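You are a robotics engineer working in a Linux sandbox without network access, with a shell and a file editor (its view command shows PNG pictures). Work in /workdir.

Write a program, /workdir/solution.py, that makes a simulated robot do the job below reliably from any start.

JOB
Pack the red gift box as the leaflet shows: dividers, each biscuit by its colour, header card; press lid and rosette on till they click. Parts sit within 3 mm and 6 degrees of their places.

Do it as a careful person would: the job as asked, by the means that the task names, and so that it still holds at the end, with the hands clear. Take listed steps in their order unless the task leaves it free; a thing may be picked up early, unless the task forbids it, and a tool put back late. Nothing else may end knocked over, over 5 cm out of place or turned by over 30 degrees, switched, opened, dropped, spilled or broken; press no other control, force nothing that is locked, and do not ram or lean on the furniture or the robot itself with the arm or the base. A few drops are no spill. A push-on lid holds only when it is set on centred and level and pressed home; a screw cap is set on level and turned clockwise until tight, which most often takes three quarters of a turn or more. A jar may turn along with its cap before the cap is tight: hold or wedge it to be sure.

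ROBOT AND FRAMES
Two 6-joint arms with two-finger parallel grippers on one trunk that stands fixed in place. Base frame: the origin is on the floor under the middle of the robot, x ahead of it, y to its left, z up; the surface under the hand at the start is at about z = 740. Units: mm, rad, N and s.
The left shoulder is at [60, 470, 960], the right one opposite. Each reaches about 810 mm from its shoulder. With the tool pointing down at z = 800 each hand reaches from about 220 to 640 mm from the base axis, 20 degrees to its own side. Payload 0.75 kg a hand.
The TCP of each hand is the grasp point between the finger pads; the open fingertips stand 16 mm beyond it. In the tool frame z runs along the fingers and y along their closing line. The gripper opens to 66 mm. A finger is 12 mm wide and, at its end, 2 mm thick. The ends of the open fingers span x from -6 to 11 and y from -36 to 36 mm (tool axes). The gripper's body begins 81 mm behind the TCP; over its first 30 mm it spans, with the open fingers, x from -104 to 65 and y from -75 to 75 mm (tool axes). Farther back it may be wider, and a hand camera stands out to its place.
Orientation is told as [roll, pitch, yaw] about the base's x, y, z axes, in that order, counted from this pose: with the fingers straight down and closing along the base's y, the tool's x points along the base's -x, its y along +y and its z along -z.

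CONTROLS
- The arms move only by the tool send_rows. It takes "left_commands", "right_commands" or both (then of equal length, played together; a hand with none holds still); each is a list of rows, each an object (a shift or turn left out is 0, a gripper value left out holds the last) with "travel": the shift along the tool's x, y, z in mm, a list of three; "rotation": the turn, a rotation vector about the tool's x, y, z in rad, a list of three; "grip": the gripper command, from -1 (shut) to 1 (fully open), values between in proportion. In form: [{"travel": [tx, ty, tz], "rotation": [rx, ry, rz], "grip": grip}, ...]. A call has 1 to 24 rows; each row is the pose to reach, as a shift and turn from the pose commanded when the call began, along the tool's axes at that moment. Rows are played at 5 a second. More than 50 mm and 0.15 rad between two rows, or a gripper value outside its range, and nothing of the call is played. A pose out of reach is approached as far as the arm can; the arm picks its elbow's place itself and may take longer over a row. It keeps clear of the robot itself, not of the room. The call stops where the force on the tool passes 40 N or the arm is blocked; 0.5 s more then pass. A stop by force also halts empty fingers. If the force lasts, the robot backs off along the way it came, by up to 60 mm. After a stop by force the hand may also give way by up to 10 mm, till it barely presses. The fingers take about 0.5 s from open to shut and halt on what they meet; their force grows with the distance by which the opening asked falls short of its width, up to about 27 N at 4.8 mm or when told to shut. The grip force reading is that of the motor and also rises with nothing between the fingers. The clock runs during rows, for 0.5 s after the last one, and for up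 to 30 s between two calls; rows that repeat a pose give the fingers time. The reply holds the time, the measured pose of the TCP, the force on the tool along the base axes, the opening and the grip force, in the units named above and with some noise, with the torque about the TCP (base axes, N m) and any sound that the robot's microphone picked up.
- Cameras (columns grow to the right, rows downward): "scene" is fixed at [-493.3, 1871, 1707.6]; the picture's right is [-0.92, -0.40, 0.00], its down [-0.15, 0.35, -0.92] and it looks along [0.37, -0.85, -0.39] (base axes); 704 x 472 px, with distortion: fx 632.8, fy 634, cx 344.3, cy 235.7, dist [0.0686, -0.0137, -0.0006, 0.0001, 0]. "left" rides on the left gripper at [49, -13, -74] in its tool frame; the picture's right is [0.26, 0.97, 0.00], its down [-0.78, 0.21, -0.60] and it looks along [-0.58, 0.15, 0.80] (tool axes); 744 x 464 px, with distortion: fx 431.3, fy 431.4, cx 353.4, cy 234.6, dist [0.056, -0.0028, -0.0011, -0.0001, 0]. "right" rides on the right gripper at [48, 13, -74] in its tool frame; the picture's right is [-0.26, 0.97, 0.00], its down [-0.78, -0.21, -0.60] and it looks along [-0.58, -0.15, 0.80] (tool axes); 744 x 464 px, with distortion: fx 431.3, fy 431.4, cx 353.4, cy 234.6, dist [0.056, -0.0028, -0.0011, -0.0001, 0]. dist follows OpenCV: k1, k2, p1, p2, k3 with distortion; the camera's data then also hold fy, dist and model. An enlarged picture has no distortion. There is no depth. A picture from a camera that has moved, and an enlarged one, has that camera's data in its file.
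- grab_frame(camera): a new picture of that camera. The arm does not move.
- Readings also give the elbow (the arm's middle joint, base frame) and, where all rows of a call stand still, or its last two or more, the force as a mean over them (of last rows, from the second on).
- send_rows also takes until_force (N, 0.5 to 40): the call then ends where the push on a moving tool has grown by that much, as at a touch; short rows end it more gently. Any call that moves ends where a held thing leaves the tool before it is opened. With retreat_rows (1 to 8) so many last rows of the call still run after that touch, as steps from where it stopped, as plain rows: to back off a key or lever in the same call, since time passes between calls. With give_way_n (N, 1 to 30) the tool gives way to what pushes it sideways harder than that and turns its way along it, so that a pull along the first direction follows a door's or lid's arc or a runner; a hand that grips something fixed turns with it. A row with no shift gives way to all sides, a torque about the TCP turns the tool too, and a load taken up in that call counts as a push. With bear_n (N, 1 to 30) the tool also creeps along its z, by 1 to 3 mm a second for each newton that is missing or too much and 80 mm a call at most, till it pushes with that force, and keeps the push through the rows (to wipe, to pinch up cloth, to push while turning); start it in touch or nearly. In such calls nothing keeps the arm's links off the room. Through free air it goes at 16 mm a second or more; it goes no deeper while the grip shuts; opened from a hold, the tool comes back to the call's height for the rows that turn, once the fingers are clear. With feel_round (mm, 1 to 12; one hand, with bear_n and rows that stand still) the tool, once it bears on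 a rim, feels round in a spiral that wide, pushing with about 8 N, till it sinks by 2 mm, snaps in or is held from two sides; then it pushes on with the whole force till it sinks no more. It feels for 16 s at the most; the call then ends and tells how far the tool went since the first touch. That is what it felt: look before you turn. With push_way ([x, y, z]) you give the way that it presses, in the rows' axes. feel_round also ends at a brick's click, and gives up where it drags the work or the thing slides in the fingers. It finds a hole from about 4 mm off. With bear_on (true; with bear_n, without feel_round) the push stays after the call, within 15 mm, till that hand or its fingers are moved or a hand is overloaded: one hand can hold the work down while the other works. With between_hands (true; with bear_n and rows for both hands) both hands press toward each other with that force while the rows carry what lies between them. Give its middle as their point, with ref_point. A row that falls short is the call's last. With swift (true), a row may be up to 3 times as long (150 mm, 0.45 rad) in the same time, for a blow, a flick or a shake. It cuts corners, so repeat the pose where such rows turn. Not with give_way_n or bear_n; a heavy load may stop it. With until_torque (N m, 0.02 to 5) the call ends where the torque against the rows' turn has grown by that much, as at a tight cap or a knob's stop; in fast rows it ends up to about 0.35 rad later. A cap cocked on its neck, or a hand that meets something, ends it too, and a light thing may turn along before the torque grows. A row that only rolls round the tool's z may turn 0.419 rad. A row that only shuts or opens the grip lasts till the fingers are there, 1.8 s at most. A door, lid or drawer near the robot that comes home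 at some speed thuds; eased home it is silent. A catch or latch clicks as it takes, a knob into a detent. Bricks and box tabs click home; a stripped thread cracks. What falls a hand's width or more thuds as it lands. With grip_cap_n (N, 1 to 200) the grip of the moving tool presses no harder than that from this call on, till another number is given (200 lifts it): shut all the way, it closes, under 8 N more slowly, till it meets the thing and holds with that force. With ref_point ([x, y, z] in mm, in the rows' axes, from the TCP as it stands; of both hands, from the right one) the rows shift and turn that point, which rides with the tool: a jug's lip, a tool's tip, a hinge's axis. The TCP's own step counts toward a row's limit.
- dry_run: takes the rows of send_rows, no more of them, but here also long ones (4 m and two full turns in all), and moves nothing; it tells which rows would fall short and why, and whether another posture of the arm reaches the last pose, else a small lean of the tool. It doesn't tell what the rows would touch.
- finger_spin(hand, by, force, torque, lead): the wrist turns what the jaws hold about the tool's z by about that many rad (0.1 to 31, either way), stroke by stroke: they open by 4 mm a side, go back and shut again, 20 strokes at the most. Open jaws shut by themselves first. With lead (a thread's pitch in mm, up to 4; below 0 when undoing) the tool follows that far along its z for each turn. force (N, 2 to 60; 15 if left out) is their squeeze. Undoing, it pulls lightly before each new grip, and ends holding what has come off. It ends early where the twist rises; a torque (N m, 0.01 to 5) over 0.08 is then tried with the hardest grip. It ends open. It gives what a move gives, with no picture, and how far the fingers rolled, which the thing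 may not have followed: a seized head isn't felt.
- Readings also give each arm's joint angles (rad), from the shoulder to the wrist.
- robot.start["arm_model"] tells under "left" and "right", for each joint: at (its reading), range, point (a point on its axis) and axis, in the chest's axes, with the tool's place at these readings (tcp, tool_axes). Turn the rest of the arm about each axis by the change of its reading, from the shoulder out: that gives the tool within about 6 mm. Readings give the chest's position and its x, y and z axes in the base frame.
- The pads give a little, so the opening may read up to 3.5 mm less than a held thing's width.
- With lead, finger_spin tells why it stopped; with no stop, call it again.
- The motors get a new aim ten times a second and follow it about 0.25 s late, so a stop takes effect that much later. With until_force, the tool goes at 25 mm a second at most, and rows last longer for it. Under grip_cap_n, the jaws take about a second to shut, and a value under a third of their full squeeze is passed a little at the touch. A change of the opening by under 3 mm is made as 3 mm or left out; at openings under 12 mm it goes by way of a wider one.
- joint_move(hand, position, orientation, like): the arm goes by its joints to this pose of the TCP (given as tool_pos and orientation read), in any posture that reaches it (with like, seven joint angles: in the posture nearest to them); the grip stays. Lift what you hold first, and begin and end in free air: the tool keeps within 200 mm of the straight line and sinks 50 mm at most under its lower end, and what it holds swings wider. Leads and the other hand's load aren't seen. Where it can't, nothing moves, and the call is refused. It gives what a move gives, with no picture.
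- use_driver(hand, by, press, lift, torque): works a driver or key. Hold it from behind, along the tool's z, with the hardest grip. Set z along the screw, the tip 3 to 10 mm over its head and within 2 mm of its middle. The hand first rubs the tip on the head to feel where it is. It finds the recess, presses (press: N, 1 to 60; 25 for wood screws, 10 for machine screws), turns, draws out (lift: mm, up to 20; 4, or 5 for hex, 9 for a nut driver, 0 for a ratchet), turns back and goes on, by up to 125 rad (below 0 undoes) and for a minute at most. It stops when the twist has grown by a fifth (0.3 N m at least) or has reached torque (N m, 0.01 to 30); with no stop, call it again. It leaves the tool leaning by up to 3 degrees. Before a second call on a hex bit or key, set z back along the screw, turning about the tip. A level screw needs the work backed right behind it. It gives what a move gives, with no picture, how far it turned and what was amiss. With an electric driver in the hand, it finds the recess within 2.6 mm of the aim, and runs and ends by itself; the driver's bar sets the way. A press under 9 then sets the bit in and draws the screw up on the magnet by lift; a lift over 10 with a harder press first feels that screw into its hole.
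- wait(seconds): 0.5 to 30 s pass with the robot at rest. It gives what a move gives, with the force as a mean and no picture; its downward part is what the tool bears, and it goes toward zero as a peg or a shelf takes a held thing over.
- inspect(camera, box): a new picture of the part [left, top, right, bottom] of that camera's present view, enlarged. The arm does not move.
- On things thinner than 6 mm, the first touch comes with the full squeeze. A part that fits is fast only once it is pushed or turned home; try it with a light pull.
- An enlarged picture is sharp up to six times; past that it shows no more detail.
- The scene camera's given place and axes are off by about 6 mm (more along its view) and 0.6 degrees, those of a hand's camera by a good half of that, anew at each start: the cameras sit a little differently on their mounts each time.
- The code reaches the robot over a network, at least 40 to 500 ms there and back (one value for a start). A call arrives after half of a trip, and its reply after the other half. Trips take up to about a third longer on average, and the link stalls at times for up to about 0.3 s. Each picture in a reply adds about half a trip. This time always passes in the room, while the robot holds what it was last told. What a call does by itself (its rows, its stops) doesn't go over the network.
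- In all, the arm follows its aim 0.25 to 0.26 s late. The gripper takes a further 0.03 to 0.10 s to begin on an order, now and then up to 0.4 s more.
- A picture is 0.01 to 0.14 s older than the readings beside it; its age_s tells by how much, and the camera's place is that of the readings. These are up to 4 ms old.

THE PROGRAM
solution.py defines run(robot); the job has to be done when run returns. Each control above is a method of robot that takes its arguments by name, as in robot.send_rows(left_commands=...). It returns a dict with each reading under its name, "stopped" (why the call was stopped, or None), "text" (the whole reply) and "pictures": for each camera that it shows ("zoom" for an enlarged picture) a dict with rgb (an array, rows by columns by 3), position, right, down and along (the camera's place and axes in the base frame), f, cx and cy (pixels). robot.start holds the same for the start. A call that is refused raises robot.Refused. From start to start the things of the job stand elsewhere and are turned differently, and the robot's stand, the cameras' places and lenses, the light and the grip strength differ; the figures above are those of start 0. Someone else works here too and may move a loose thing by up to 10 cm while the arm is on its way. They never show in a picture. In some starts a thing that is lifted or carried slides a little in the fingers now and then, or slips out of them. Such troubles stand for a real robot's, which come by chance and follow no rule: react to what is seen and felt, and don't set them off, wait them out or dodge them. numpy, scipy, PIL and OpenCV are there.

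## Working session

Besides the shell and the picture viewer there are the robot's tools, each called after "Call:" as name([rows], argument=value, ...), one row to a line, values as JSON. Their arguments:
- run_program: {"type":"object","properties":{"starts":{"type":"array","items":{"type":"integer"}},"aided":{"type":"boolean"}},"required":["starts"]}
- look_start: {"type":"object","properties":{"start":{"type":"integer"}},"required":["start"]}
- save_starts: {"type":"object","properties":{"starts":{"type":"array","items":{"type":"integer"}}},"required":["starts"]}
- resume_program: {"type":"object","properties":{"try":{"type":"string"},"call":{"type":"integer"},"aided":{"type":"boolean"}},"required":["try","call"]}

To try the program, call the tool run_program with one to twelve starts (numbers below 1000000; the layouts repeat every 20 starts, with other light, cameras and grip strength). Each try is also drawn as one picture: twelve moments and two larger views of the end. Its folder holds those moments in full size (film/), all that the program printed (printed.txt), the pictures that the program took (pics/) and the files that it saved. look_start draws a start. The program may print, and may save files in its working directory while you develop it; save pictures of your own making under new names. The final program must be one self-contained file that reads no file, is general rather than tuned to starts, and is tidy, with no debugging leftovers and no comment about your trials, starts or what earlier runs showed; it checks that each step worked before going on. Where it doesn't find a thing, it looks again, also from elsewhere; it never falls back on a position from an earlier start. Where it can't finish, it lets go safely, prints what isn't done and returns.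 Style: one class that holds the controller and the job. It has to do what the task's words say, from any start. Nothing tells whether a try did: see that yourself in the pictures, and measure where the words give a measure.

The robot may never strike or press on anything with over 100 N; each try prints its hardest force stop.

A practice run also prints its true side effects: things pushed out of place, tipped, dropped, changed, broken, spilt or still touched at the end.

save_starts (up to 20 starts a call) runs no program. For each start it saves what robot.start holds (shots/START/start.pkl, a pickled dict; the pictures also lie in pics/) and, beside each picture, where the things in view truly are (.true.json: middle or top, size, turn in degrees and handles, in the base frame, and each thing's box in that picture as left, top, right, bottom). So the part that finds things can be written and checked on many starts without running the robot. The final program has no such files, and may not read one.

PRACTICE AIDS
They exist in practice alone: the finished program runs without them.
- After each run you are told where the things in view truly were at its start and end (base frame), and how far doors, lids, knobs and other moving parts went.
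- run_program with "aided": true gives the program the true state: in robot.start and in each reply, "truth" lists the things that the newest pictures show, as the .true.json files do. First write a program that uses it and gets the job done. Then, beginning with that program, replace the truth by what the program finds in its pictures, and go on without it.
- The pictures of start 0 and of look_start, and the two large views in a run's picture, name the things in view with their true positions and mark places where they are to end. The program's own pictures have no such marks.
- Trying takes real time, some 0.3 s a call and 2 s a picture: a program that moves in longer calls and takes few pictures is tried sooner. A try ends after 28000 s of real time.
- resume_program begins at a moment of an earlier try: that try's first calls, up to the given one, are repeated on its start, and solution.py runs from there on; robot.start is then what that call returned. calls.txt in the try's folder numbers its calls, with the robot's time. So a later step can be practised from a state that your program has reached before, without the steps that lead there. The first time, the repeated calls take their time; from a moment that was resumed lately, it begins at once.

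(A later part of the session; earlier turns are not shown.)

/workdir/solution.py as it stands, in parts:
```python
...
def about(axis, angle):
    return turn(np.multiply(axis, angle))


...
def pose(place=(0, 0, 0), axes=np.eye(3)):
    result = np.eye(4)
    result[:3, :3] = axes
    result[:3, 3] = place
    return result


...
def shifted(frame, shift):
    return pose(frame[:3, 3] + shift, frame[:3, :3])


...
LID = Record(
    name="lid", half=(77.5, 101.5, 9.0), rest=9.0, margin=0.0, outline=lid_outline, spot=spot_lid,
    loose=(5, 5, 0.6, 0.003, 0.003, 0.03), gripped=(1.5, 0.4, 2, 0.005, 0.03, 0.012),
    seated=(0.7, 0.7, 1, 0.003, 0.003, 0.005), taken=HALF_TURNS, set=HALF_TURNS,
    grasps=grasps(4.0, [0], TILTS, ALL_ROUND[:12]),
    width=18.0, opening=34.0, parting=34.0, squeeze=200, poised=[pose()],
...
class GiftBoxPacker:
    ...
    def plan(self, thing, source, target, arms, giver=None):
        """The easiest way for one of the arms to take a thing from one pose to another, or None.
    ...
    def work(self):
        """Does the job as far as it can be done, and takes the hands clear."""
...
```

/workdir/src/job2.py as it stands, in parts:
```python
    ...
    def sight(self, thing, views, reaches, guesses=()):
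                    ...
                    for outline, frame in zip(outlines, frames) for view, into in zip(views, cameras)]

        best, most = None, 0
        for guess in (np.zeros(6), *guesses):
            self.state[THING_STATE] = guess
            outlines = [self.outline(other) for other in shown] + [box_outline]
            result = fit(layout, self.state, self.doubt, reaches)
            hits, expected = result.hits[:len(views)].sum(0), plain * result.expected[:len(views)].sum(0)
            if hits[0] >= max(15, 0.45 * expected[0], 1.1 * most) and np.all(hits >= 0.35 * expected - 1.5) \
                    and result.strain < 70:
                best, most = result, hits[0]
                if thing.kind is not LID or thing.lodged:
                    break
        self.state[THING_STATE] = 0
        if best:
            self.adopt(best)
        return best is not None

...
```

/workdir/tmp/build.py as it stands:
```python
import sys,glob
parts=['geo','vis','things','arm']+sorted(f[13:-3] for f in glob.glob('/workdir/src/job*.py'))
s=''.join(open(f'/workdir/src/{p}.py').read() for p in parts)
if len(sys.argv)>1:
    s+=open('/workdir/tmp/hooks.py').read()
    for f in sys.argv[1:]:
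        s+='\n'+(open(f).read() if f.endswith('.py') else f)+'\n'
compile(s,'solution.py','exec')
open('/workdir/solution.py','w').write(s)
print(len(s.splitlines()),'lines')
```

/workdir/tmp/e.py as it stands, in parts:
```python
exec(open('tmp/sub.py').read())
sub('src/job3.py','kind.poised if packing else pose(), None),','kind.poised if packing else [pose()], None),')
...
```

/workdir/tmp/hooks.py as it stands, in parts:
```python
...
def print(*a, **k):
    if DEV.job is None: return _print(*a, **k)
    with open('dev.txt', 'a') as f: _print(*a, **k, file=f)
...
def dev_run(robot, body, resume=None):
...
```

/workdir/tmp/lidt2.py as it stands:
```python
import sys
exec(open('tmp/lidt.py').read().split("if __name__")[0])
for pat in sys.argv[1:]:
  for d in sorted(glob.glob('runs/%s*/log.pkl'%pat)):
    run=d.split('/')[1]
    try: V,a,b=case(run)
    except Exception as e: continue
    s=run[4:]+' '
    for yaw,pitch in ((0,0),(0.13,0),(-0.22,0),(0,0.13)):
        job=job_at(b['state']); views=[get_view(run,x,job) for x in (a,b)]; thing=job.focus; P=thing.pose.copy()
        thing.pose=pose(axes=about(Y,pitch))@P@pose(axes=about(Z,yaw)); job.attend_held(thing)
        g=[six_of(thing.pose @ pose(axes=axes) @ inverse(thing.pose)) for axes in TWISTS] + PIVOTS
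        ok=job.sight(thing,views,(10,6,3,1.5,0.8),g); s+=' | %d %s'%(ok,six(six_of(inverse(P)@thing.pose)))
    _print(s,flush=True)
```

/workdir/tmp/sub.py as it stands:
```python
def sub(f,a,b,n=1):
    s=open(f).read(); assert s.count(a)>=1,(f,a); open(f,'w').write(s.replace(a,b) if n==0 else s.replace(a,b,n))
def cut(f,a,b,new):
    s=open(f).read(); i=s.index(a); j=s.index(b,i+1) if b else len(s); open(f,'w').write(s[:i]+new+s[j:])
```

```bash
cd /workdir && python - <<'EOF'
exec(open('tmp/sub.py').read())
cut('src/job2.py','            if hits[0] >= max(15, 0.45 * expected[0], 1.1','                if thing.kind is not LID or','''            seen = hits[0] >= max(15, 0.45 * expected[0]) and np.all(hits >= 0.35 * expected - 1.5)
            score = hits[0] * (0.77 if guess.any() else 1.0)
            if seen and result.strain < 70 and score > most:
                best, most = result, score
''')
EOF
(python tmp/lidt2.py 061 > tmp/l1.txt &); timeout 500 python tmp/lidt2.py 054; sleep 10; cat tmp/l1.txt
cat > tmp/exp.py <<'EOF'
def body(job):
    rng=np.random.default_rng(int(abs(job.left.joints.sum())*1e4))
    lower,pick=job.lower,job.pick
    def off_lower(arm,place):
        if place[0,3]>40 and place[1,3]>-30:
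            a=rng.uniform(0,2*np.pi); d=np.r_[3*np.cos(a),3*np.sin(a),0]; print('OFFSET',d); place=shifted(place,d)
        lower(arm,place)
    def off_pick(plan):
        pick(plan)
        if plan.thing.kind is LID and not hasattr(job,'twisted'):
            job.twisted=yaw=rng.choice([-1,1])*rng.uniform(0.06,0.2); print('TWISTED %.1f'%np.degrees(yaw)); plan.thing.pose=plan.thing.pose@pose(axes=about(Z,yaw))
    job.lower,job.pick=off_lower,off_pick
    job.work()
def run(robot): dev_run(robot, body)
EOF
python tmp/build.py tmp/exp.py; tail -3 solution.py
```

```text
start60  | 1 [-0.8 -0.7 -0.9 | -0.2 0.7 -0.2] | 1 [-0.8 -0.7 -0.8 | -0.3 0.7 -0.3] | 1 [0.2 0.6 0.1 | -1.0 0.8 -0.5] | 1 [-0.9 -0.6 -0.2 | -0.1 0.9 -0.2]
start61  | 1 [-2.1 -0.3 2.6 | 0.3 -0.4 0.5] | 1 [-1.1 -0.7 0.8 | 0.2 -1.3 2.1] | 1 [-1.1 -0.7 0.8 | 0.3 -1.2 2.1] | 1 [0.1 -0.2 1.0 | 0.0 -0.0 0.2]
start62  | 1 [-0.3 0.2 1.1 | 0.5 -0.3 0.4] | 1 [-0.7 -0.1 1.8 | 0.4 -0.3 0.3] | 1 [-0.7 -0.0 1.7 | 0.4 -0.4 0.3] | 1 [-0.5 -0.0 1.6 | 0.5 -0.3 0.4]
start63  | 1 [-1.5 -0.2 1.7 | 0.4 -0.7 0.3] | 1 [0.8 0.2 1.9 | 0.3 -0.5 6.3] | 1 [1.4 0.1 0.7 | 0.2 0.3 -4.9] | 1 [-1.8 -0.3 0.6 | -0.3 0.6 -0.2]
start64  | 0 [0.0 0.0 0.0 | 0.0 0.0 0.0] | 0 [0.0 0.0 0.0 | -0.0 -0.0 7.4] | 0 [0.0 0.0 0.0 | 0.0 0.0 -12.6] | 0 [-0.3 -0.2 0.1 | -3.7 6.5 0.0]
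start65  | 1 [-1.0 -0.1 3.7 | 0.3 0.8 -0.7] | 1 [-0.2 0.1 2.6 | -0.0 0.5 0.4] | 1 [-0.2 -0.0 2.7 | 0.0 0.5 0.5] | 1 [-1.0 0.1 3.8 | -0.2 1.0 -0.8]
start67  | 1 [0.3 0.4 -0.8 | -0.2 -0.7 0.7] | 1 [0.1 0.0 -0.1 | -0.5 -0.6 0.5] | 1 [0.1 0.0 -0.1 | -0.5 -0.6 0.5] | 1 [0.3 0.4 -0.6 | -0.4 -0.6 0.7]
start68  | 1 [-2.3 -1.5 0.1 | -0.1 -1.5 0.4] | 1 [-4.0 -1.3 1.2 | -0.0 -1.3 0.0] | 1 [-2.7 -1.5 0.4 | -0.2 -1.5 0.1] | 1 [-4.2 -1.3 1.8 | 0.0 -1.2 0.1]
start69  | 1 [-2.0 -0.8 1.1 | -0.6 -0.0 -0.2] | 1 [-3.8 -2.1 2.2 | 0.3 -0.1 0.6] | 1 [-3.8 -2.0 1.0 | 0.3 -0.2 0.4] | 1 [0.3 0.3 -0.8 | -3.1 4.7 -5.2]
start70  | 1 [-3.4 -0.4 -0.3 | 0.0 0.5 0.8] | 1 [-1.5 -0.2 -0.7 | 0.3 0.2 3.1] | 1 [-1.6 -0.2 -0.6 | 0.2 0.1 3.1] | 1 [-3.4 -0.4 -0.7 | -0.0 0.1 1.0]
start71  | 1 [-0.1 -0.7 1.6 | -0.3 -0.0 0.5] | 1 [0.4 0.4 1.7 | -0.7 0.2 -0.1] | 1 [0.4 0.4 1.7 | -0.8 0.3 -0.2] | 1 [-0.2 -0.7 1.7 | -0.2 0.0 0.5]
start72  | 1 [0.4 0.1 0.3 | 0.1 -0.6 2.0] | 1 [0.3 0.1 0.8 | 0.3 -0.3 2.1] | 1 [0.3 0.1 0.7 | 0.3 -0.4 2.1] | 1 [0.3 0.1 0.3 | 0.1 -0.7 1.9]
start73  | 1 [0.1 -0.3 0.5 | -0.4 0.2 -0.2] | 1 [-0.2 -0.0 1.1 | -0.0 0.4 0.3] | 1 [-0.1 -0.1 1.1 | -0.1 0.3 0.2] | 1 [0.0 -0.3 0.5 | -0.4 0.2 -0.2]
start81  | 1 [-0.9 0.1 1.2 | 0.1 -0.5 0.6] | 1 [-1.0 -0.1 1.7 | 0.4 -0.3 0.8] | 1 [1.4 0.2 0.4 | -0.2 0.5 -0.5] | 1 [1.4 0.2 0.2 | -0.3 0.5 -0.3]
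start86  | 1 [0.7 -0.1 0.7 | 0.2 0.1 -0.7] | 1 [0.7 -0.1 0.6 | 0.2 0.1 -0.7] | 1 [0.8 -0.1 0.5 | 0.2 0.1 -0.7] | 1 [0.7 -0.1 0.6 | 0.3 0.1 -0.6]
start87  | 1 [-0.3 0.2 2.7 | -1.0 0.4 -0.5] | 1 [-0.1 1.1 2.8 | 2.9 -1.1 7.2] | 1 [-0.3 0.4 2.8 | -1.0 0.1 -0.8] | 1 [0.2 0.0 2.2 | -1.8 0.9 -0.1]
start88  | 1 [2.3 -0.3 -1.3 | 0.1 -0.4 -0.2] | 1 [-0.3 -1.1 -0.1 | -0.1 -2.2 1.9] | 1 [2.5 -0.3 -1.2 | 0.2 0.2 -0.5] | 1 [-1.9 -1.3 -1.0 | 0.0 -2.3 -0.0]
start90  | 1 [-0.0 -0.2 3.1 | 0.3 -0.1 0.8] | 1 [0.4 -0.1 2.4 | 0.2 1.0 -0.9] | 1 [0.6 -0.2 2.1 | 0.1 0.8 -0.8] | 1 [-0.1 0.2 2.3 | 0.3 -0.4 0.9]
start92  | 1 [-0.6 0.1 3.4 | -0.4 2.5 -0.2] | 1 [0.9 -0.1 2.6 | -0.0 0.2 -0.3] | 1 [0.5 0.0 2.8 | 0.2 0.2 0.3] | 1 [-0.8 0.3 4.0 | -0.3 2.8 -0.2]
start94  | 1 [-1.3 -0.2 1.3 | 0.3 0.3 -0.1] | 1 [-1.3 -0.2 1.4 | 0.4 0.4 -0.0] | 1 [-1.3 -0.2 1.4 | 0.4 0.3 -0.0] | 1 [-1.8 -0.7 1.1 | -0.2 2.3 -0.7]
start95  | 1 [-0.7 -1.1 -1.1 | -0.6 0.4 -0.3] | 1 [-1.6 -0.9 0.6 | 0.1 0.1 0.3] | 1 [-1.6 -0.9 0.6 | 0.1 0.2 0.2] | 1 [-2.1 -0.9 1.5 | -0.9 2.9 -1.3]
start97  | 1 [0.8 -0.1 1.2 | -0.4 0.5 0.4] | 1 [0.7 0.0 0.2 | -0.3 0.5 0.2] | 1 [0.6 -0.0 0.9 | -0.4 0.4 0.2] | 1 [0.2 -0.0 1.4 | -0.3 1.7 0.4]
start98  | 1 [0.4 -0.2 1.0 | -0.2 0.7 -1.0] | 1 [0.2 -0.4 1.5 | -0.3 0.9 -1.3] | 1 [0.2 -0.4 1.5 | -0.3 0.9 -1.3] | 1 [0.3 -0.3 1.0 | -0.2 0.8 -1.0]
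2313 lines
    job.work()
def run(robot): dev_run(robot, body)
```

Call:
run_program(starts=[106,118,126,138,107,101,102,112,114,110,119,100], aided=true)

```text
start 106: the program ran to its end; ended at 1888 s after 958 calls; force stops 0; side effects: none; picture: runs/064_start106/film.png
truly, at the start (base frame, mm): long divider middle [464.0, -300.0, 762.0], turned -90.0 degrees; long divider middle [496.0, -300.0, 762.0], turned -90.0 degrees; short divider middle [368.0, -300.0, 762.0], turned -90.0 degrees; short divider middle [400.0, -300.0, 762.0], turned -90.0 degrees; short divider middle [432.0, -300.0, 762.0], turned -90.0 degrees; iced biscuit middle [472.0, 256.0, 752.0], turned -147.0 degrees; iced biscuit middle [386.0, 135.0, 752.0], turned -52.0 degrees; iced biscuit middle [394.0, 200.0, 752.0], turned -35.0 degrees; iced biscuit middle [416.0, 335.0, 752.0], turned 27.0 degrees; iced biscuit middle [463.0, 191.0, 752.0], turned 18.0 degrees; iced biscuit middle [482.0, 321.0, 752.0], turned 155.0 degrees; iced biscuit middle [406.0, 266.0, 752.0], turned -54.0 degrees; iced biscuit middle [526.0, 180.0, 752.0], turned -101.0 degrees; iced biscuit middle [538.0, 244.0, 752.0], turned 119.0 degrees; iced biscuit middle [448.0, 122.0, 752.0], turned -121.0 degrees; iced biscuit middle [515.0, 112.0, 752.0], turned -129.0 degrees
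truly, at the end (base frame, mm): long divider middle [517.0, -55.0, 758.0], turned -90.0 degrees; long divider middle [565.0, -55.0, 758.0], turned -90.0 degrees; short divider middle [541.0, -7.0, 758.0], turned 0.0 degrees; short divider middle [541.0, -55.0, 758.0], turned -180.0 degrees; short divider middle [541.0, -103.0, 758.0], turned -180.0 degrees; iced biscuit middle [493.0, 16.0, 752.0], turned -161.0 degrees; iced biscuit middle [589.0, -128.0, 752.0], turned -64.0 degrees; iced biscuit middle [493.0, -80.0, 752.0], turned 11.0 degrees; iced biscuit middle [493.0, -127.0, 752.0], turned -48.0 degrees; iced biscuit middle [541.0, 16.0, 752.0], turned 3.0 degrees; iced biscuit middle [589.0, 16.0, 752.0], turned -130.0 degrees; iced biscuit middle [542.0, -79.0, 752.0], turned -38.0 degrees; iced biscuit middle [541.0, -127.0, 752.0], turned -161.0 degrees; iced biscuit middle [542.0, -32.0, 752.0], turned 159.0 degrees; iced biscuit middle [591.0, -32.0, 752.0], turned -149.0 degrees; iced biscuit middle [589.0, -80.0, 752.0], turned -91.0 degrees

start 118: the program ran to its end; ended at 2287 s after 1103 calls; force stops 0; side effects: none; picture: runs/064_start118/film.png
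truly, at the start (base frame, mm): long divider middle [464.0, -250.0, 762.0], turned -90.0 degrees; long divider middle [496.0, -250.0, 762.0], turned -90.0 degrees; short divider middle [368.0, -250.0, 762.0], turned -90.0 degrees; short divider middle [400.0, -250.0, 762.0], turned -90.0 degrees; short divider middle [432.0, -250.0, 762.0], turned -90.0 degrees; iced biscuit middle [483.0, 343.0, 752.0], turned -128.0 degrees; iced biscuit middle [441.0, 201.0, 752.0], turned -33.0 degrees; iced biscuit middle [428.0, 266.0, 752.0], turned -16.0 degrees; iced biscuit middle [405.0, 400.0, 752.0], turned 45.0 degrees; iced biscuit middle [496.0, 279.0, 752.0], turned 37.0 degrees; iced biscuit middle [471.0, 408.0, 752.0], turned 174.0 degrees; iced biscuit middle [417.0, 331.0, 752.0], turned -35.0 degrees; iced biscuit middle [559.0, 289.0, 752.0], turned -82.0 degrees; iced biscuit middle [550.0, 353.0, 752.0], turned 138.0 degrees; iced biscuit middle [504.0, 209.0, 752.0], turned -103.0 degrees; iced biscuit middle [570.0, 221.0, 752.0], turned -110.0 degrees
truly, at the end (base frame, mm): long divider middle [518.0, -5.0, 758.0], turned -90.0 degrees; long divider middle [566.0, -5.0, 758.0], turned -90.0 degrees; short divider middle [542.0, 43.0, 758.0], turned -180.0 degrees; short divider middle [542.0, -53.0, 758.0], turned 180.0 degrees; short divider middle [542.0, -5.0, 758.0], turned -180.0 degrees; iced biscuit middle [494.0, 68.0, 752.0], turned -158.0 degrees; iced biscuit middle [543.0, 66.0, 752.0], turned -33.0 degrees; iced biscuit middle [542.0, 19.0, 752.0], turned 43.0 degrees; iced biscuit middle [592.0, 19.0, 752.0], turned 135.0 degrees; iced biscuit middle [495.0, 19.0, 752.0], turned 22.0 degrees; iced biscuit middle [590.0, 67.0,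 752.0], turned -142.0 degrees; iced biscuit middle [542.0, -29.0, 752.0], turned 55.0 degrees; iced biscuit middle [543.0, -77.0, 752.0], turned -120.0 degrees; iced biscuit middle [494.0, -29.0, 752.0], turned 108.0 degrees; iced biscuit middle [494.0, -77.0, 752.0], turned -148.0 degrees; iced biscuit middle [591.0, -30.0, 752.0], turned -155.0 degrees

start 126: the program ran to its end; ended at 2664 s after 1042 calls; force stops 0; side effects: none; picture: runs/064_start126/film.png
truly, at the start (base frame, mm): long divider middle [464.0, -300.0, 762.0], turned -90.0 degrees; long divider middle [496.0, -300.0, 762.0], turned -90.0 degrees; short divider middle [368.0, -300.0, 762.0], turned -90.0 degrees; short divider middle [400.0, -300.0, 762.0], turned -90.0 degrees; short divider middle [432.0, -300.0, 762.0], turned -90.0 degrees; iced biscuit middle [472.0, 256.0, 752.0], turned -147.0 degrees; iced biscuit middle [386.0, 135.0, 752.0], turned -52.0 degrees; iced biscuit middle [394.0, 200.0, 752.0], turned -35.0 degrees; iced biscuit middle [416.0, 335.0, 752.0], turned 27.0 degrees; iced biscuit middle [463.0, 191.0, 752.0], turned 18.0 degrees; iced biscuit middle [481.0, 321.0, 752.0], turned 155.0 degrees; iced biscuit middle [406.0, 266.0, 752.0], turned -54.0 degrees; iced biscuit middle [526.0, 180.0, 752.0], turned -101.0 degrees; iced biscuit middle [538.0, 244.0, 752.0], turned 119.0 degrees; iced biscuit middle [448.0, 123.0, 752.0], turned -121.0 degrees; iced biscuit middle [515.0, 112.0, 752.0], turned -129.0 degrees
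truly, at the end (base frame, mm): long divider middle [517.0, -56.0, 758.0], turned -90.0 degrees; long divider middle [565.0, -55.0, 758.0], turned -90.0 degrees; short divider middle [541.0, -56.0, 758.0], turned -180.0 degrees; short divider middle [542.0, -104.0, 758.0], turned -179.0 degrees; short divider middle [541.0, -8.0, 758.0], turned 0.0 degrees; iced biscuit middle [493.0, 16.0, 752.0], turned -161.0 degrees; iced biscuit middle [591.0, -127.0, 752.0], turned -66.0 degrees; iced biscuit middle [494.0, -79.0, 752.0], turned -49.0 degrees; iced biscuit middle [493.0, -127.0, 752.0], turned -3.0 degrees; iced biscuit middle [542.0, 18.0, 752.0], turned 3.0 degrees; iced biscuit middle [587.0, 18.0, 752.0], turned -130.0 degrees; iced biscuit middle [542.0, -79.0, 752.0], turned -68.0 degrees; iced biscuit middle [543.0, -127.0, 752.0], turned -116.0 degrees; iced biscuit middle [542.0, -32.0, 752.0], turned 164.0 degrees; iced biscuit middle [590.0, -32.0, 752.0], turned -77.0 degrees; iced biscuit middle [590.0, -80.0, 752.0], turned -115.0 degrees

start 138: the program ran to its end; ended at 2250 s after 1169 calls; force stops 0; side effects: none; picture: runs/064_start138/film.png
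truly, at the start (base frame, mm): long divider middle [464.0, -250.0, 762.0], turned -90.0 degrees; long divider middle [496.0, -250.0, 762.0], turned -90.0 degrees; short divider middle [368.0, -250.0, 762.0], turned -90.0 degrees; short divider middle [400.0, -250.0, 762.0], turned -90.0 degrees; short divider middle [432.0, -250.0, 762.0], turned -90.0 degrees; iced biscuit middle [483.0, 343.0, 752.0], turned -128.0 degrees; iced biscuit middle [441.0, 201.0, 752.0], turned -33.0 degrees; iced biscuit middle [427.0, 266.0, 752.0], turned -16.0 degrees; iced biscuit middle [405.0, 400.0, 752.0], turned 45.0 degrees; iced biscuit middle [496.0, 280.0, 752.0], turned 37.0 degrees; iced biscuit middle [471.0, 408.0, 752.0], turned 174.0 degrees; iced biscuit middle [417.0, 331.0, 752.0], turned -35.0 degrees; iced biscuit middle [559.0, 289.0, 752.0], turned -82.0 degrees; iced biscuit middle [550.0, 353.0, 752.0], turned 138.0 degrees; iced biscuit middle [504.0, 210.0, 752.0], turned -103.0 degrees; iced biscuit middle [570.0, 222.0, 752.0], turned -110.0 degrees
truly, at the end (base frame, mm): long divider middle [519.0, -3.0, 758.0], turned -90.0 degrees; long divider middle [567.0, -3.0, 758.0], turned -90.0 degrees; short divider middle [543.0, 45.0, 758.0], turned -180.0 degrees; short divider middle [543.0, -51.0, 758.0], turned -179.0 degrees; short divider middle [543.0, -3.0, 758.0], turned -180.0 degrees; iced biscuit middle [495.0, 68.0, 752.0], turned -157.0 degrees; iced biscuit middle [544.0, 68.0, 752.0], turned -33.0 degrees; iced biscuit middle [544.0, 20.0, 752.0], turned 39.0 degrees; iced biscuit middle [591.0, 20.0, 752.0], turned 136.0 degrees; iced biscuit middle [496.0, 19.0, 752.0], turned 22.0 degrees; iced biscuit middle [590.0, 68.0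, 752.0], turned -141.0 degrees; iced biscuit middle [542.0, -28.0, 752.0], turned 55.0 degrees; iced biscuit middle [543.0, -75.0, 752.0], turned -22.0 degrees; iced biscuit middle [495.0, -28.0, 752.0], turned 116.0 degrees; iced biscuit middle [496.0, -75.0, 752.0], turned -43.0 degrees; iced biscuit middle [591.0, -27.0, 752.0], turned -67.0 degrees

start 107: the program ran to its end; ended at 1804 s after 862 calls; force stops 0; side effects: none; picture: runs/064_start107/film.png
truly, at the start (base frame, mm): long divider middle [414.0, -250.0, 762.0], turned -90.0 degrees; long divider middle [446.0, -250.0, 762.0], turned -90.0 degrees; short divider middle [318.0, -250.0, 762.0], turned -90.0 degrees; short divider middle [350.0, -250.0, 762.0], turned -90.0 degrees; short divider middle [382.0, -250.0, 762.0], turned -90.0 degrees; iced biscuit middle [501.0, 345.0, 752.0], turned -136.0 degrees; iced biscuit middle [440.0, 210.0, 752.0], turned -41.0 degrees; iced biscuit middle [436.0, 276.0, 752.0], turned -24.0 degrees; iced biscuit middle [431.0, 412.0, 752.0], turned 38.0 degrees; iced biscuit middle [506.0, 280.0, 752.0], turned 29.0 degrees; iced biscuit middle [498.0, 411.0, 752.0], turned 166.0 degrees; iced biscuit middle [435.0, 342.0, 752.0], turned -43.0 degrees; iced biscuit middle [569.0, 281.0, 752.0], turned -89.0 degrees; iced biscuit middle [569.0, 346.0, 752.0], turned 130.0 degrees; iced biscuit middle [504.0, 210.0, 752.0], turned -110.0 degrees; iced biscuit middle [572.0, 213.0, 752.0], turned -118.0 degrees
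truly, at the end (base frame, mm): long divider middle [466.0, -6.0, 758.0], turned -90.0 degrees; long divider middle [515.0, -6.0, 758.0], turned -90.0 degrees; short divider middle [490.0, 42.0, 758.0], turned -180.0 degrees; short divider middle [490.0, -54.0, 758.0], turned 180.0 degrees; short divider middle [490.0, -6.0, 758.0], turned 180.0 degrees; iced biscuit middle [443.0, 66.0, 752.0], turned -165.0 degrees; iced biscuit middle [442.0, 17.0, 752.0], turned -56.0 degrees; iced biscuit middle [442.0, -30.0, 752.0], turned -37.0 degrees; iced biscuit middle [539.0, 19.0, 752.0], turned 98.0 degrees; iced biscuit middle [491.0, 66.0, 752.0], turned 15.0 degrees; iced biscuit middle [490.0, 18.0, 752.0], turned 121.0 degrees; iced biscuit middle [490.0, -30.0, 752.0], turned 33.0 degrees; iced biscuit middle [539.0, -30.0, 752.0], turned -179.0 degrees; iced biscuit middle [540.0, 66.0, 752.0], turned 101.0 degrees; iced biscuit middle [442.0, -77.0, 752.0], turned -125.0 degrees; iced biscuit middle [539.0, -77.0, 752.0], turned -120.0 degrees

start 101: the program ran to its end; ended at 2588 s after 1199 calls; force stops 0; side effects: none; picture: runs/064_start101/film.png
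truly, at the start (base frame, mm): long divider middle [364.0, -350.0, 762.0], turned -90.0 degrees; long divider middle [396.0, -350.0, 762.0], turned -90.0 degrees; short divider middle [268.0, -350.0, 762.0], turned -90.0 degrees; short divider middle [300.0, -350.0, 762.0], turned -90.0 degrees; short divider middle [332.0, -350.0, 762.0], turned -90.0 degrees; iced biscuit middle [412.0, 250.0, 752.0], turned -120.0 degrees; iced biscuit middle [390.0, 104.0, 752.0], turned -25.0 degrees; iced biscuit middle [368.0, 166.0, 752.0], turned -8.0 degrees; iced biscuit middle [326.0, 295.0, 752.0], turned 54.0 degrees; iced biscuit middle [433.0, 189.0, 752.0], turned 45.0 degrees; iced biscuit middle [391.0, 313.0, 752.0], turned -178.0 degrees; iced biscuit middle [348.0, 229.0, 752.0], turned -27.0 degrees; iced biscuit middle [494.0, 208.0, 752.0], turned -73.0 degrees; iced biscuit middle [476.0, 270.0, 752.0], turned 146.0 degrees; iced biscuit middle [451.0, 121.0, 752.0], turned -94.0 degrees; iced biscuit middle [516.0, 142.0, 752.0], turned -102.0 degrees
truly, at the end (base frame, mm): long divider middle [466.0, -105.0, 758.0], turned -90.0 degrees; long divider middle [418.0, -105.0, 758.0], turned -90.0 degrees; short divider middle [442.0, -153.0, 758.0], turned 180.0 degrees; short divider middle [442.0, -105.0, 758.0], turned -180.0 degrees; short divider middle [442.0, -57.0, 758.0], turned 180.0 degrees; iced biscuit middle [394.0, -34.0, 752.0], turned -135.0 degrees; iced biscuit middle [396.0, -80.0, 752.0], turned -26.0 degrees; iced biscuit middle [489.0, -34.0, 752.0], turned 7.0 degrees; iced biscuit middle [395.0, -177.0, 752.0], turned -7.0 degrees; iced biscuit middle [442.0, -34.0, 752.0], turned 45.0 degrees; iced biscuit middle [394.0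, -130.0, 752.0], turned 122.0 degrees; iced biscuit middle [443.0, -128.0, 752.0], turned -73.0 degrees; iced biscuit middle [443.0, -176.0, 752.0], turned -150.0 degrees; iced biscuit middle [443.0, -81.0, 752.0], turned 116.0 degrees; iced biscuit middle [492.0, -81.0, 752.0], turned -123.0 degrees; iced biscuit middle [490.0, -128.0, 752.0], turned -133.0 degrees

start 102: the program ran to its end; ended at 1510 s after 805 calls; force stops 0; side effects: none; picture: runs/064_start102/film.png
truly, at the start (base frame, mm): long divider middle [364.0, -200.0, 762.0], turned -90.0 degrees; long divider middle [396.0, -200.0, 762.0], turned -90.0 degrees; short divider middle [268.0, -200.0, 762.0], turned -90.0 degrees; short divider middle [300.0, -200.0, 762.0], turned -90.0 degrees; short divider middle [332.0, -200.0, 762.0], turned -90.0 degrees; iced biscuit middle [372.0, 402.0, 752.0], turned -127.0 degrees; iced biscuit middle [331.0, 259.0, 752.0], turned -32.0 degrees; iced biscuit middle [317.0, 324.0, 752.0], turned -16.0 degrees; iced biscuit middle [293.0, 458.0, 752.0], turned 46.0 degrees; iced biscuit middle [386.0, 338.0, 752.0], turned 37.0 degrees; iced biscuit middle [360.0, 467.0, 752.0], turned 174.0 degrees; iced biscuit middle [307.0, 389.0, 752.0], turned -34.0 degrees; iced biscuit middle [449.0, 349.0, 752.0], turned -81.0 degrees; iced biscuit middle [439.0, 412.0, 752.0], turned 138.0 degrees; iced biscuit middle [394.0, 268.0, 752.0], turned -102.0 degrees; iced biscuit middle [461.0, 281.0, 752.0], turned -110.0 degrees
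truly, at the end (base frame, mm): long divider middle [417.0, 44.0, 758.0], turned -90.0 degrees; long divider middle [465.0, 44.0, 758.0], turned -90.0 degrees; short divider middle [441.0, -4.0, 758.0], turned -180.0 degrees; short divider middle [441.0, 92.0, 758.0], turned 0.0 degrees; short divider middle [441.0, 44.0, 758.0], turned -179.0 degrees; iced biscuit middle [393.0, 115.0, 752.0], turned -173.0 degrees; iced biscuit middle [393.0, 68.0, 752.0], turned -47.0 degrees; iced biscuit middle [393.0, 19.0, 752.0], turned -30.0 degrees; iced biscuit middle [441.0, 20.0, 752.0], turned 1.0 degrees; iced biscuit middle [442.0, 116.0, 752.0], turned 7.0 degrees; iced biscuit middle [441.0, 68.0, 752.0], turned 129.0 degrees; iced biscuit middle [488.0, 68.0, 752.0], turned -64.0 degrees; iced biscuit middle [441.0, -29.0, 752.0], turned -112.0 degrees; iced biscuit middle [489.0, 117.0, 752.0], turned 109.0 degrees; iced biscuit middle [392.0, -27.0, 752.0], turned -118.0 degrees; iced biscuit middle [488.0, 21.0, 752.0], turned -124.0 degrees

start 112: the program ran to its end; ended at 2076 s after 1019 calls; force stops 0; side effects: none; picture: runs/064_start112/film.png
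truly, at the start (base frame, mm): long divider middle [414.0, -400.0, 762.0], turned -90.0 degrees; long divider middle [446.0, -400.0, 762.0], turned -90.0 degrees; short divider middle [318.0, -400.0, 762.0], turned -90.0 degrees; short divider middle [350.0, -400.0, 762.0], turned -90.0 degrees; short divider middle [382.0, -400.0, 762.0], turned -90.0 degrees; iced biscuit middle [479.0, 212.0, 752.0], turned -153.0 degrees; iced biscuit middle [380.0, 102.0, 752.0], turned -58.0 degrees; iced biscuit middle [396.0, 166.0, 752.0], turned -41.0 degrees; iced biscuit middle [433.0, 297.0, 752.0], turned 20.0 degrees; iced biscuit middle [463.0, 149.0, 752.0], turned 12.0 degrees; iced biscuit middle [496.0, 276.0, 752.0], turned 149.0 degrees; iced biscuit middle [415.0, 229.0, 752.0], turned -60.0 degrees; iced biscuit middle [525.0, 131.0, 752.0], turned -107.0 degrees; iced biscuit middle [544.0, 192.0, 752.0], turned 112.0 degrees; iced biscuit middle [441.0, 82.0, 752.0], turned -128.0 degrees; iced biscuit middle [506.0, 64.0, 752.0], turned -136.0 degrees
truly, at the end (base frame, mm): long divider middle [515.0, -156.0, 758.0], turned -90.0 degrees; long divider middle [467.0, -156.0, 758.0], turned -90.0 degrees; short divider middle [490.0, -108.0, 758.0], turned -180.0 degrees; short divider middle [491.0, -156.0, 758.0], turned -180.0 degrees; short divider middle [491.0, -205.0, 758.0], turned -180.0 degrees; iced biscuit middle [443.0, -84.0, 752.0], turned -168.0 degrees; iced biscuit middle [443.0, -131.0, 752.0], turned -73.0 degrees; iced biscuit middle [442.0, -180.0, 752.0], turned -71.0 degrees; iced biscuit middle [491.0, -180.0, 752.0], turned -26.0 degrees; iced biscuit middle [490.0, -84.0, 752.0], turned -19.0 degrees; iced biscuit middle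 [490.0, -132.0, 752.0], turned 103.0 degrees; iced biscuit middle [538.0, -132.0, 752.0], turned -107.0 degrees; iced biscuit middle [491.0, -228.0, 752.0], turned -137.0 degrees; iced biscuit middle [539.0, -84.0, 752.0], turned 66.0 degrees; iced biscuit middle [443.0, -229.0, 752.0], turned -143.0 degrees; iced biscuit middle [537.0, -180.0, 752.0], turned -136.0 degrees

start 114: the program ran to its end; ended at 1851 s after 957 calls; force stops 0; side effects: none; picture: runs/064_start114/film.png
truly, at the start (base frame, mm): long divider middle [414.0, -300.0, 762.0], turned -90.0 degrees; long divider middle [446.0, -300.0, 762.0], turned -90.0 degrees; short divider middle [318.0, -300.0, 762.0], turned -90.0 degrees; short divider middle [350.0, -300.0, 762.0], turned -90.0 degrees; short divider middle [382.0, -300.0, 762.0], turned -90.0 degrees; iced biscuit middle [496.0, 279.0, 752.0], turned -133.0 degrees; iced biscuit middle [442.0, 141.0, 752.0], turned -38.0 degrees; iced biscuit middle [434.0, 207.0, 752.0], turned -21.0 degrees; iced biscuit middle [423.0, 343.0, 752.0], turned 41.0 degrees; iced biscuit middle [504.0, 215.0, 752.0], turned 32.0 degrees; iced biscuit middle [490.0, 345.0, 752.0], turned 169.0 degrees; iced biscuit middle [430.0, 273.0, 752.0], turned -40.0 degrees; iced biscuit middle [567.0, 219.0, 752.0], turned -87.0 degrees; iced biscuit middle [564.0, 284.0, 752.0], turned 133.0 degrees; iced biscuit middle [506.0, 144.0, 752.0], turned -107.0 degrees; iced biscuit middle [573.0, 151.0, 752.0], turned -115.0 degrees
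truly, at the end (base frame, mm): long divider middle [516.0, -56.0, 758.0], turned 90.0 degrees; long divider middle [468.0, -56.0, 758.0], turned -90.0 degrees; short divider middle [492.0, -8.0, 758.0], turned -180.0 degrees; short divider middle [492.0, -104.0, 758.0], turned -180.0 degrees; short divider middle [492.0, -56.0, 758.0], turned -180.0 degrees; iced biscuit middle [445.0, 16.0, 752.0], turned -148.0 degrees; iced biscuit middle [492.0, 15.0, 752.0], turned -38.0 degrees; iced biscuit middle [492.0, -32.0, 752.0], turned -36.0 degrees; iced biscuit middle [443.0, -128.0, 752.0], turned -4.0 degrees; iced biscuit middle [540.0, -128.0, 752.0], turned 1.0 degrees; iced biscuit middle [541.0, 16.0, 752.0], turned 154.0 degrees; iced biscuit middle [492.0, -80.0, 752.0], turned -75.0 degrees; iced biscuit middle [491.0, -127.0, 752.0], turned -118.0 degrees; iced biscuit middle [442.0, -81.0, 752.0], turned 117.0 degrees; iced biscuit middle [540.0, -33.0, 752.0], turned -109.0 degrees; iced biscuit middle [539.0, -80.0, 752.0], turned -156.0 degrees

start 110: the program ran to its end; ended at 2045 s after 996 calls; force stops 0; side effects: none; picture: runs/064_start110/film.png
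truly, at the start (base frame, mm): long divider middle [364.0, -400.0, 762.0], turned -90.0 degrees; long divider middle [396.0, -400.0, 762.0], turned -90.0 degrees; short divider middle [268.0, -400.0, 762.0], turned -90.0 degrees; short divider middle [300.0, -400.0, 762.0], turned -90.0 degrees; short divider middle [332.0, -400.0, 762.0], turned -90.0 degrees; iced biscuit middle [420.0, 199.0, 752.0], turned -127.0 degrees; iced biscuit middle [380.0, 56.0, 752.0], turned -32.0 degrees; iced biscuit middle [366.0, 120.0, 752.0], turned -15.0 degrees; iced biscuit middle [341.0, 254.0, 752.0], turned 46.0 degrees; iced biscuit middle [434.0, 135.0, 752.0], turned 38.0 degrees; iced biscuit middle [407.0, 263.0, 752.0], turned 175.0 degrees; iced biscuit middle [355.0, 186.0, 752.0], turned -34.0 degrees; iced biscuit middle [497.0, 146.0, 752.0], turned -81.0 degrees; iced biscuit middle [487.0, 210.0, 752.0], turned 139.0 degrees; iced biscuit middle [443.0, 65.0, 752.0], turned -101.0 degrees; iced biscuit middle [510.0, 79.0, 752.0], turned -109.0 degrees
truly, at the end (base frame, mm): long divider middle [465.0, -153.0, 758.0], turned -90.0 degrees; long divider middle [417.0, -153.0, 758.0], turned -90.0 degrees; short divider middle [441.0, -201.0, 758.0], turned -180.0 degrees; short divider middle [441.0, -105.0, 758.0], turned -180.0 degrees; short divider middle [441.0, -154.0, 758.0], turned -180.0 degrees; iced biscuit middle [442.0, -225.0, 752.0], turned -160.0 degrees; iced biscuit middle [393.0, -128.0, 752.0], turned -47.0 degrees; iced biscuit middle [393.0, -177.0, 752.0], turned -30.0 degrees; iced biscuit middle [441.0, -177.0, 752.0], turned 15.0 degrees; iced biscuit middle [441.0, -82.0, 752.0], turned 37.0 degrees; iced biscuit middle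 [441.0, -129.0, 752.0], turned 145.0 degrees; iced biscuit middle [491.0, -130.0, 752.0], turned -63.0 degrees; iced biscuit middle [393.0, -81.0, 752.0], turned -95.0 degrees; iced biscuit middle [489.0, -81.0, 752.0], turned 93.0 degrees; iced biscuit middle [394.0, -225.0, 752.0], turned -27.0 degrees; iced biscuit middle [490.0, -176.0, 752.0], turned -139.0 degrees

start 119: the program ran to its end; ended at 1834 s after 895 calls; force stops 0; side effects: none; picture: runs/064_start119/film.png
truly, at the start (base frame, mm): long divider middle [414.0, -250.0, 762.0], turned -90.0 degrees; long divider middle [446.0, -250.0, 762.0], turned -90.0 degrees; short divider middle [318.0, -250.0, 762.0], turned -90.0 degrees; short divider middle [350.0, -250.0, 762.0], turned -90.0 degrees; short divider middle [382.0, -250.0, 762.0], turned -90.0 degrees; iced biscuit middle [426.0, 350.0, 752.0], turned -113.0 degrees; iced biscuit middle [421.0, 202.0, 752.0], turned -18.0 degrees; iced biscuit middle [392.0, 261.0, 752.0], turned -1.0 degrees; iced biscuit middle [336.0, 385.0, 752.0], turned 60.0 degrees; iced biscuit middle [455.0, 291.0, 752.0], turned 52.0 degrees; iced biscuit middle [398.0, 410.0, 752.0], turned -171.0 degrees; iced biscuit middle [366.0, 322.0, 752.0], turned -20.0 degrees; iced biscuit middle [513.0, 317.0, 752.0], turned -67.0 degrees; iced biscuit middle [488.0, 376.0, 752.0], turned 152.0 degrees; iced biscuit middle [480.0, 226.0, 752.0], turned -88.0 degrees; iced biscuit middle [542.0, 254.0, 752.0], turned -96.0 degrees
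truly, at the end (base frame, mm): long divider middle [516.0, -5.0, 758.0], turned -90.0 degrees; long divider middle [467.0, -5.0, 758.0], turned -90.0 degrees; short divider middle [491.0, 43.0, 758.0], turned 180.0 degrees; short divider middle [491.0, -53.0, 758.0], turned 179.0 degrees; short divider middle [491.0, -5.0, 758.0], turned 180.0 degrees; iced biscuit middle [444.0, 66.0, 752.0], turned -144.0 degrees; iced biscuit middle [540.0, -77.0, 752.0], turned -90.0 degrees; iced biscuit middle [444.0, -30.0, 752.0], turned -17.0 degrees; iced biscuit middle [539.0, 19.0, 752.0], turned 149.0 degrees; iced biscuit middle [491.0, 68.0, 752.0], turned 36.0 degrees; iced biscuit middle [540.0, 70.0, 752.0], turned 173.0 degrees; iced biscuit middle [491.0, -77.0, 752.0], turned -7.0 degrees; iced biscuit middle [492.0, 18.0, 752.0], turned 122.0 degrees; iced biscuit middle [442.0, -77.0, 752.0], turned -119.0 degrees; iced biscuit middle [540.0, -27.0, 752.0], turned -111.0 degrees; iced biscuit middle [444.0, 19.0, 752.0], turned -97.0 degrees

start 100: the program ran to its end; ended at 1834 s after 955 calls; force stops 0; side effects: none; picture: runs/064_start100/film.png
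truly, at the start (base frame, mm): long divider middle [364.0, -300.0, 762.0], turned -90.0 degrees; long divider middle [396.0, -300.0, 762.0], turned -90.0 degrees; short divider middle [268.0, -300.0, 762.0], turned -90.0 degrees; short divider middle [300.0, -300.0, 762.0], turned -90.0 degrees; short divider middle [332.0, -300.0, 762.0], turned -90.0 degrees; iced biscuit middle [391.0, 292.0, 752.0], turned -143.0 degrees; iced biscuit middle [314.0, 166.0, 752.0], turned -48.0 degrees; iced biscuit middle [318.0, 232.0, 752.0], turned -31.0 degrees; iced biscuit middle [330.0, 367.0, 752.0], turned 30.0 degrees; iced biscuit middle [387.0, 227.0, 752.0], turned 22.0 degrees; iced biscuit middle [397.0, 358.0, 752.0], turned 159.0 degrees; iced biscuit middle [325.0, 298.0, 752.0], turned -50.0 degrees; iced biscuit middle [451.0, 221.0, 752.0], turned -97.0 degrees; iced biscuit middle [459.0, 285.0, 752.0], turned 123.0 degrees; iced biscuit middle [377.0, 158.0, 752.0], turned -117.0 degrees; iced biscuit middle [444.0, 152.0, 752.0], turned -125.0 degrees
truly, at the end (base frame, mm): long divider middle [466.0, -55.0, 758.0], turned -90.0 degrees; long divider middle [418.0, -55.0, 758.0], turned -90.0 degrees; short divider middle [442.0, -103.0, 758.0], turned -179.0 degrees; short divider middle [442.0, -55.0, 758.0], turned -180.0 degrees; short divider middle [442.0, -7.0, 758.0], turned -179.0 degrees; iced biscuit middle [394.0, 17.0, 752.0], turned -157.0 degrees; iced biscuit middle [393.0, -33.0, 752.0], turned -49.0 degrees; iced biscuit middle [441.0, -30.0, 752.0], turned -30.0 degrees; iced biscuit middle [394.0, -127.0, 752.0], turned -15.0 degrees; iced biscuit middle [489.0, -127.0, 752.0], turned -8.0 degrees; iced biscuit middle [489.0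, 19.0, 752.0], turned 129.0 degrees; iced biscuit middle [490.0, -30.0, 752.0], turned 56.0 degrees; iced biscuit middle [442.0, -127.0, 752.0], turned -126.0 degrees; iced biscuit middle [394.0, -81.0, 752.0], turned 93.0 degrees; iced biscuit middle [442.0, -79.0, 752.0], turned -132.0 degrees; iced biscuit middle [490.0, -78.0, 752.0], turned -140.0 degrees
```

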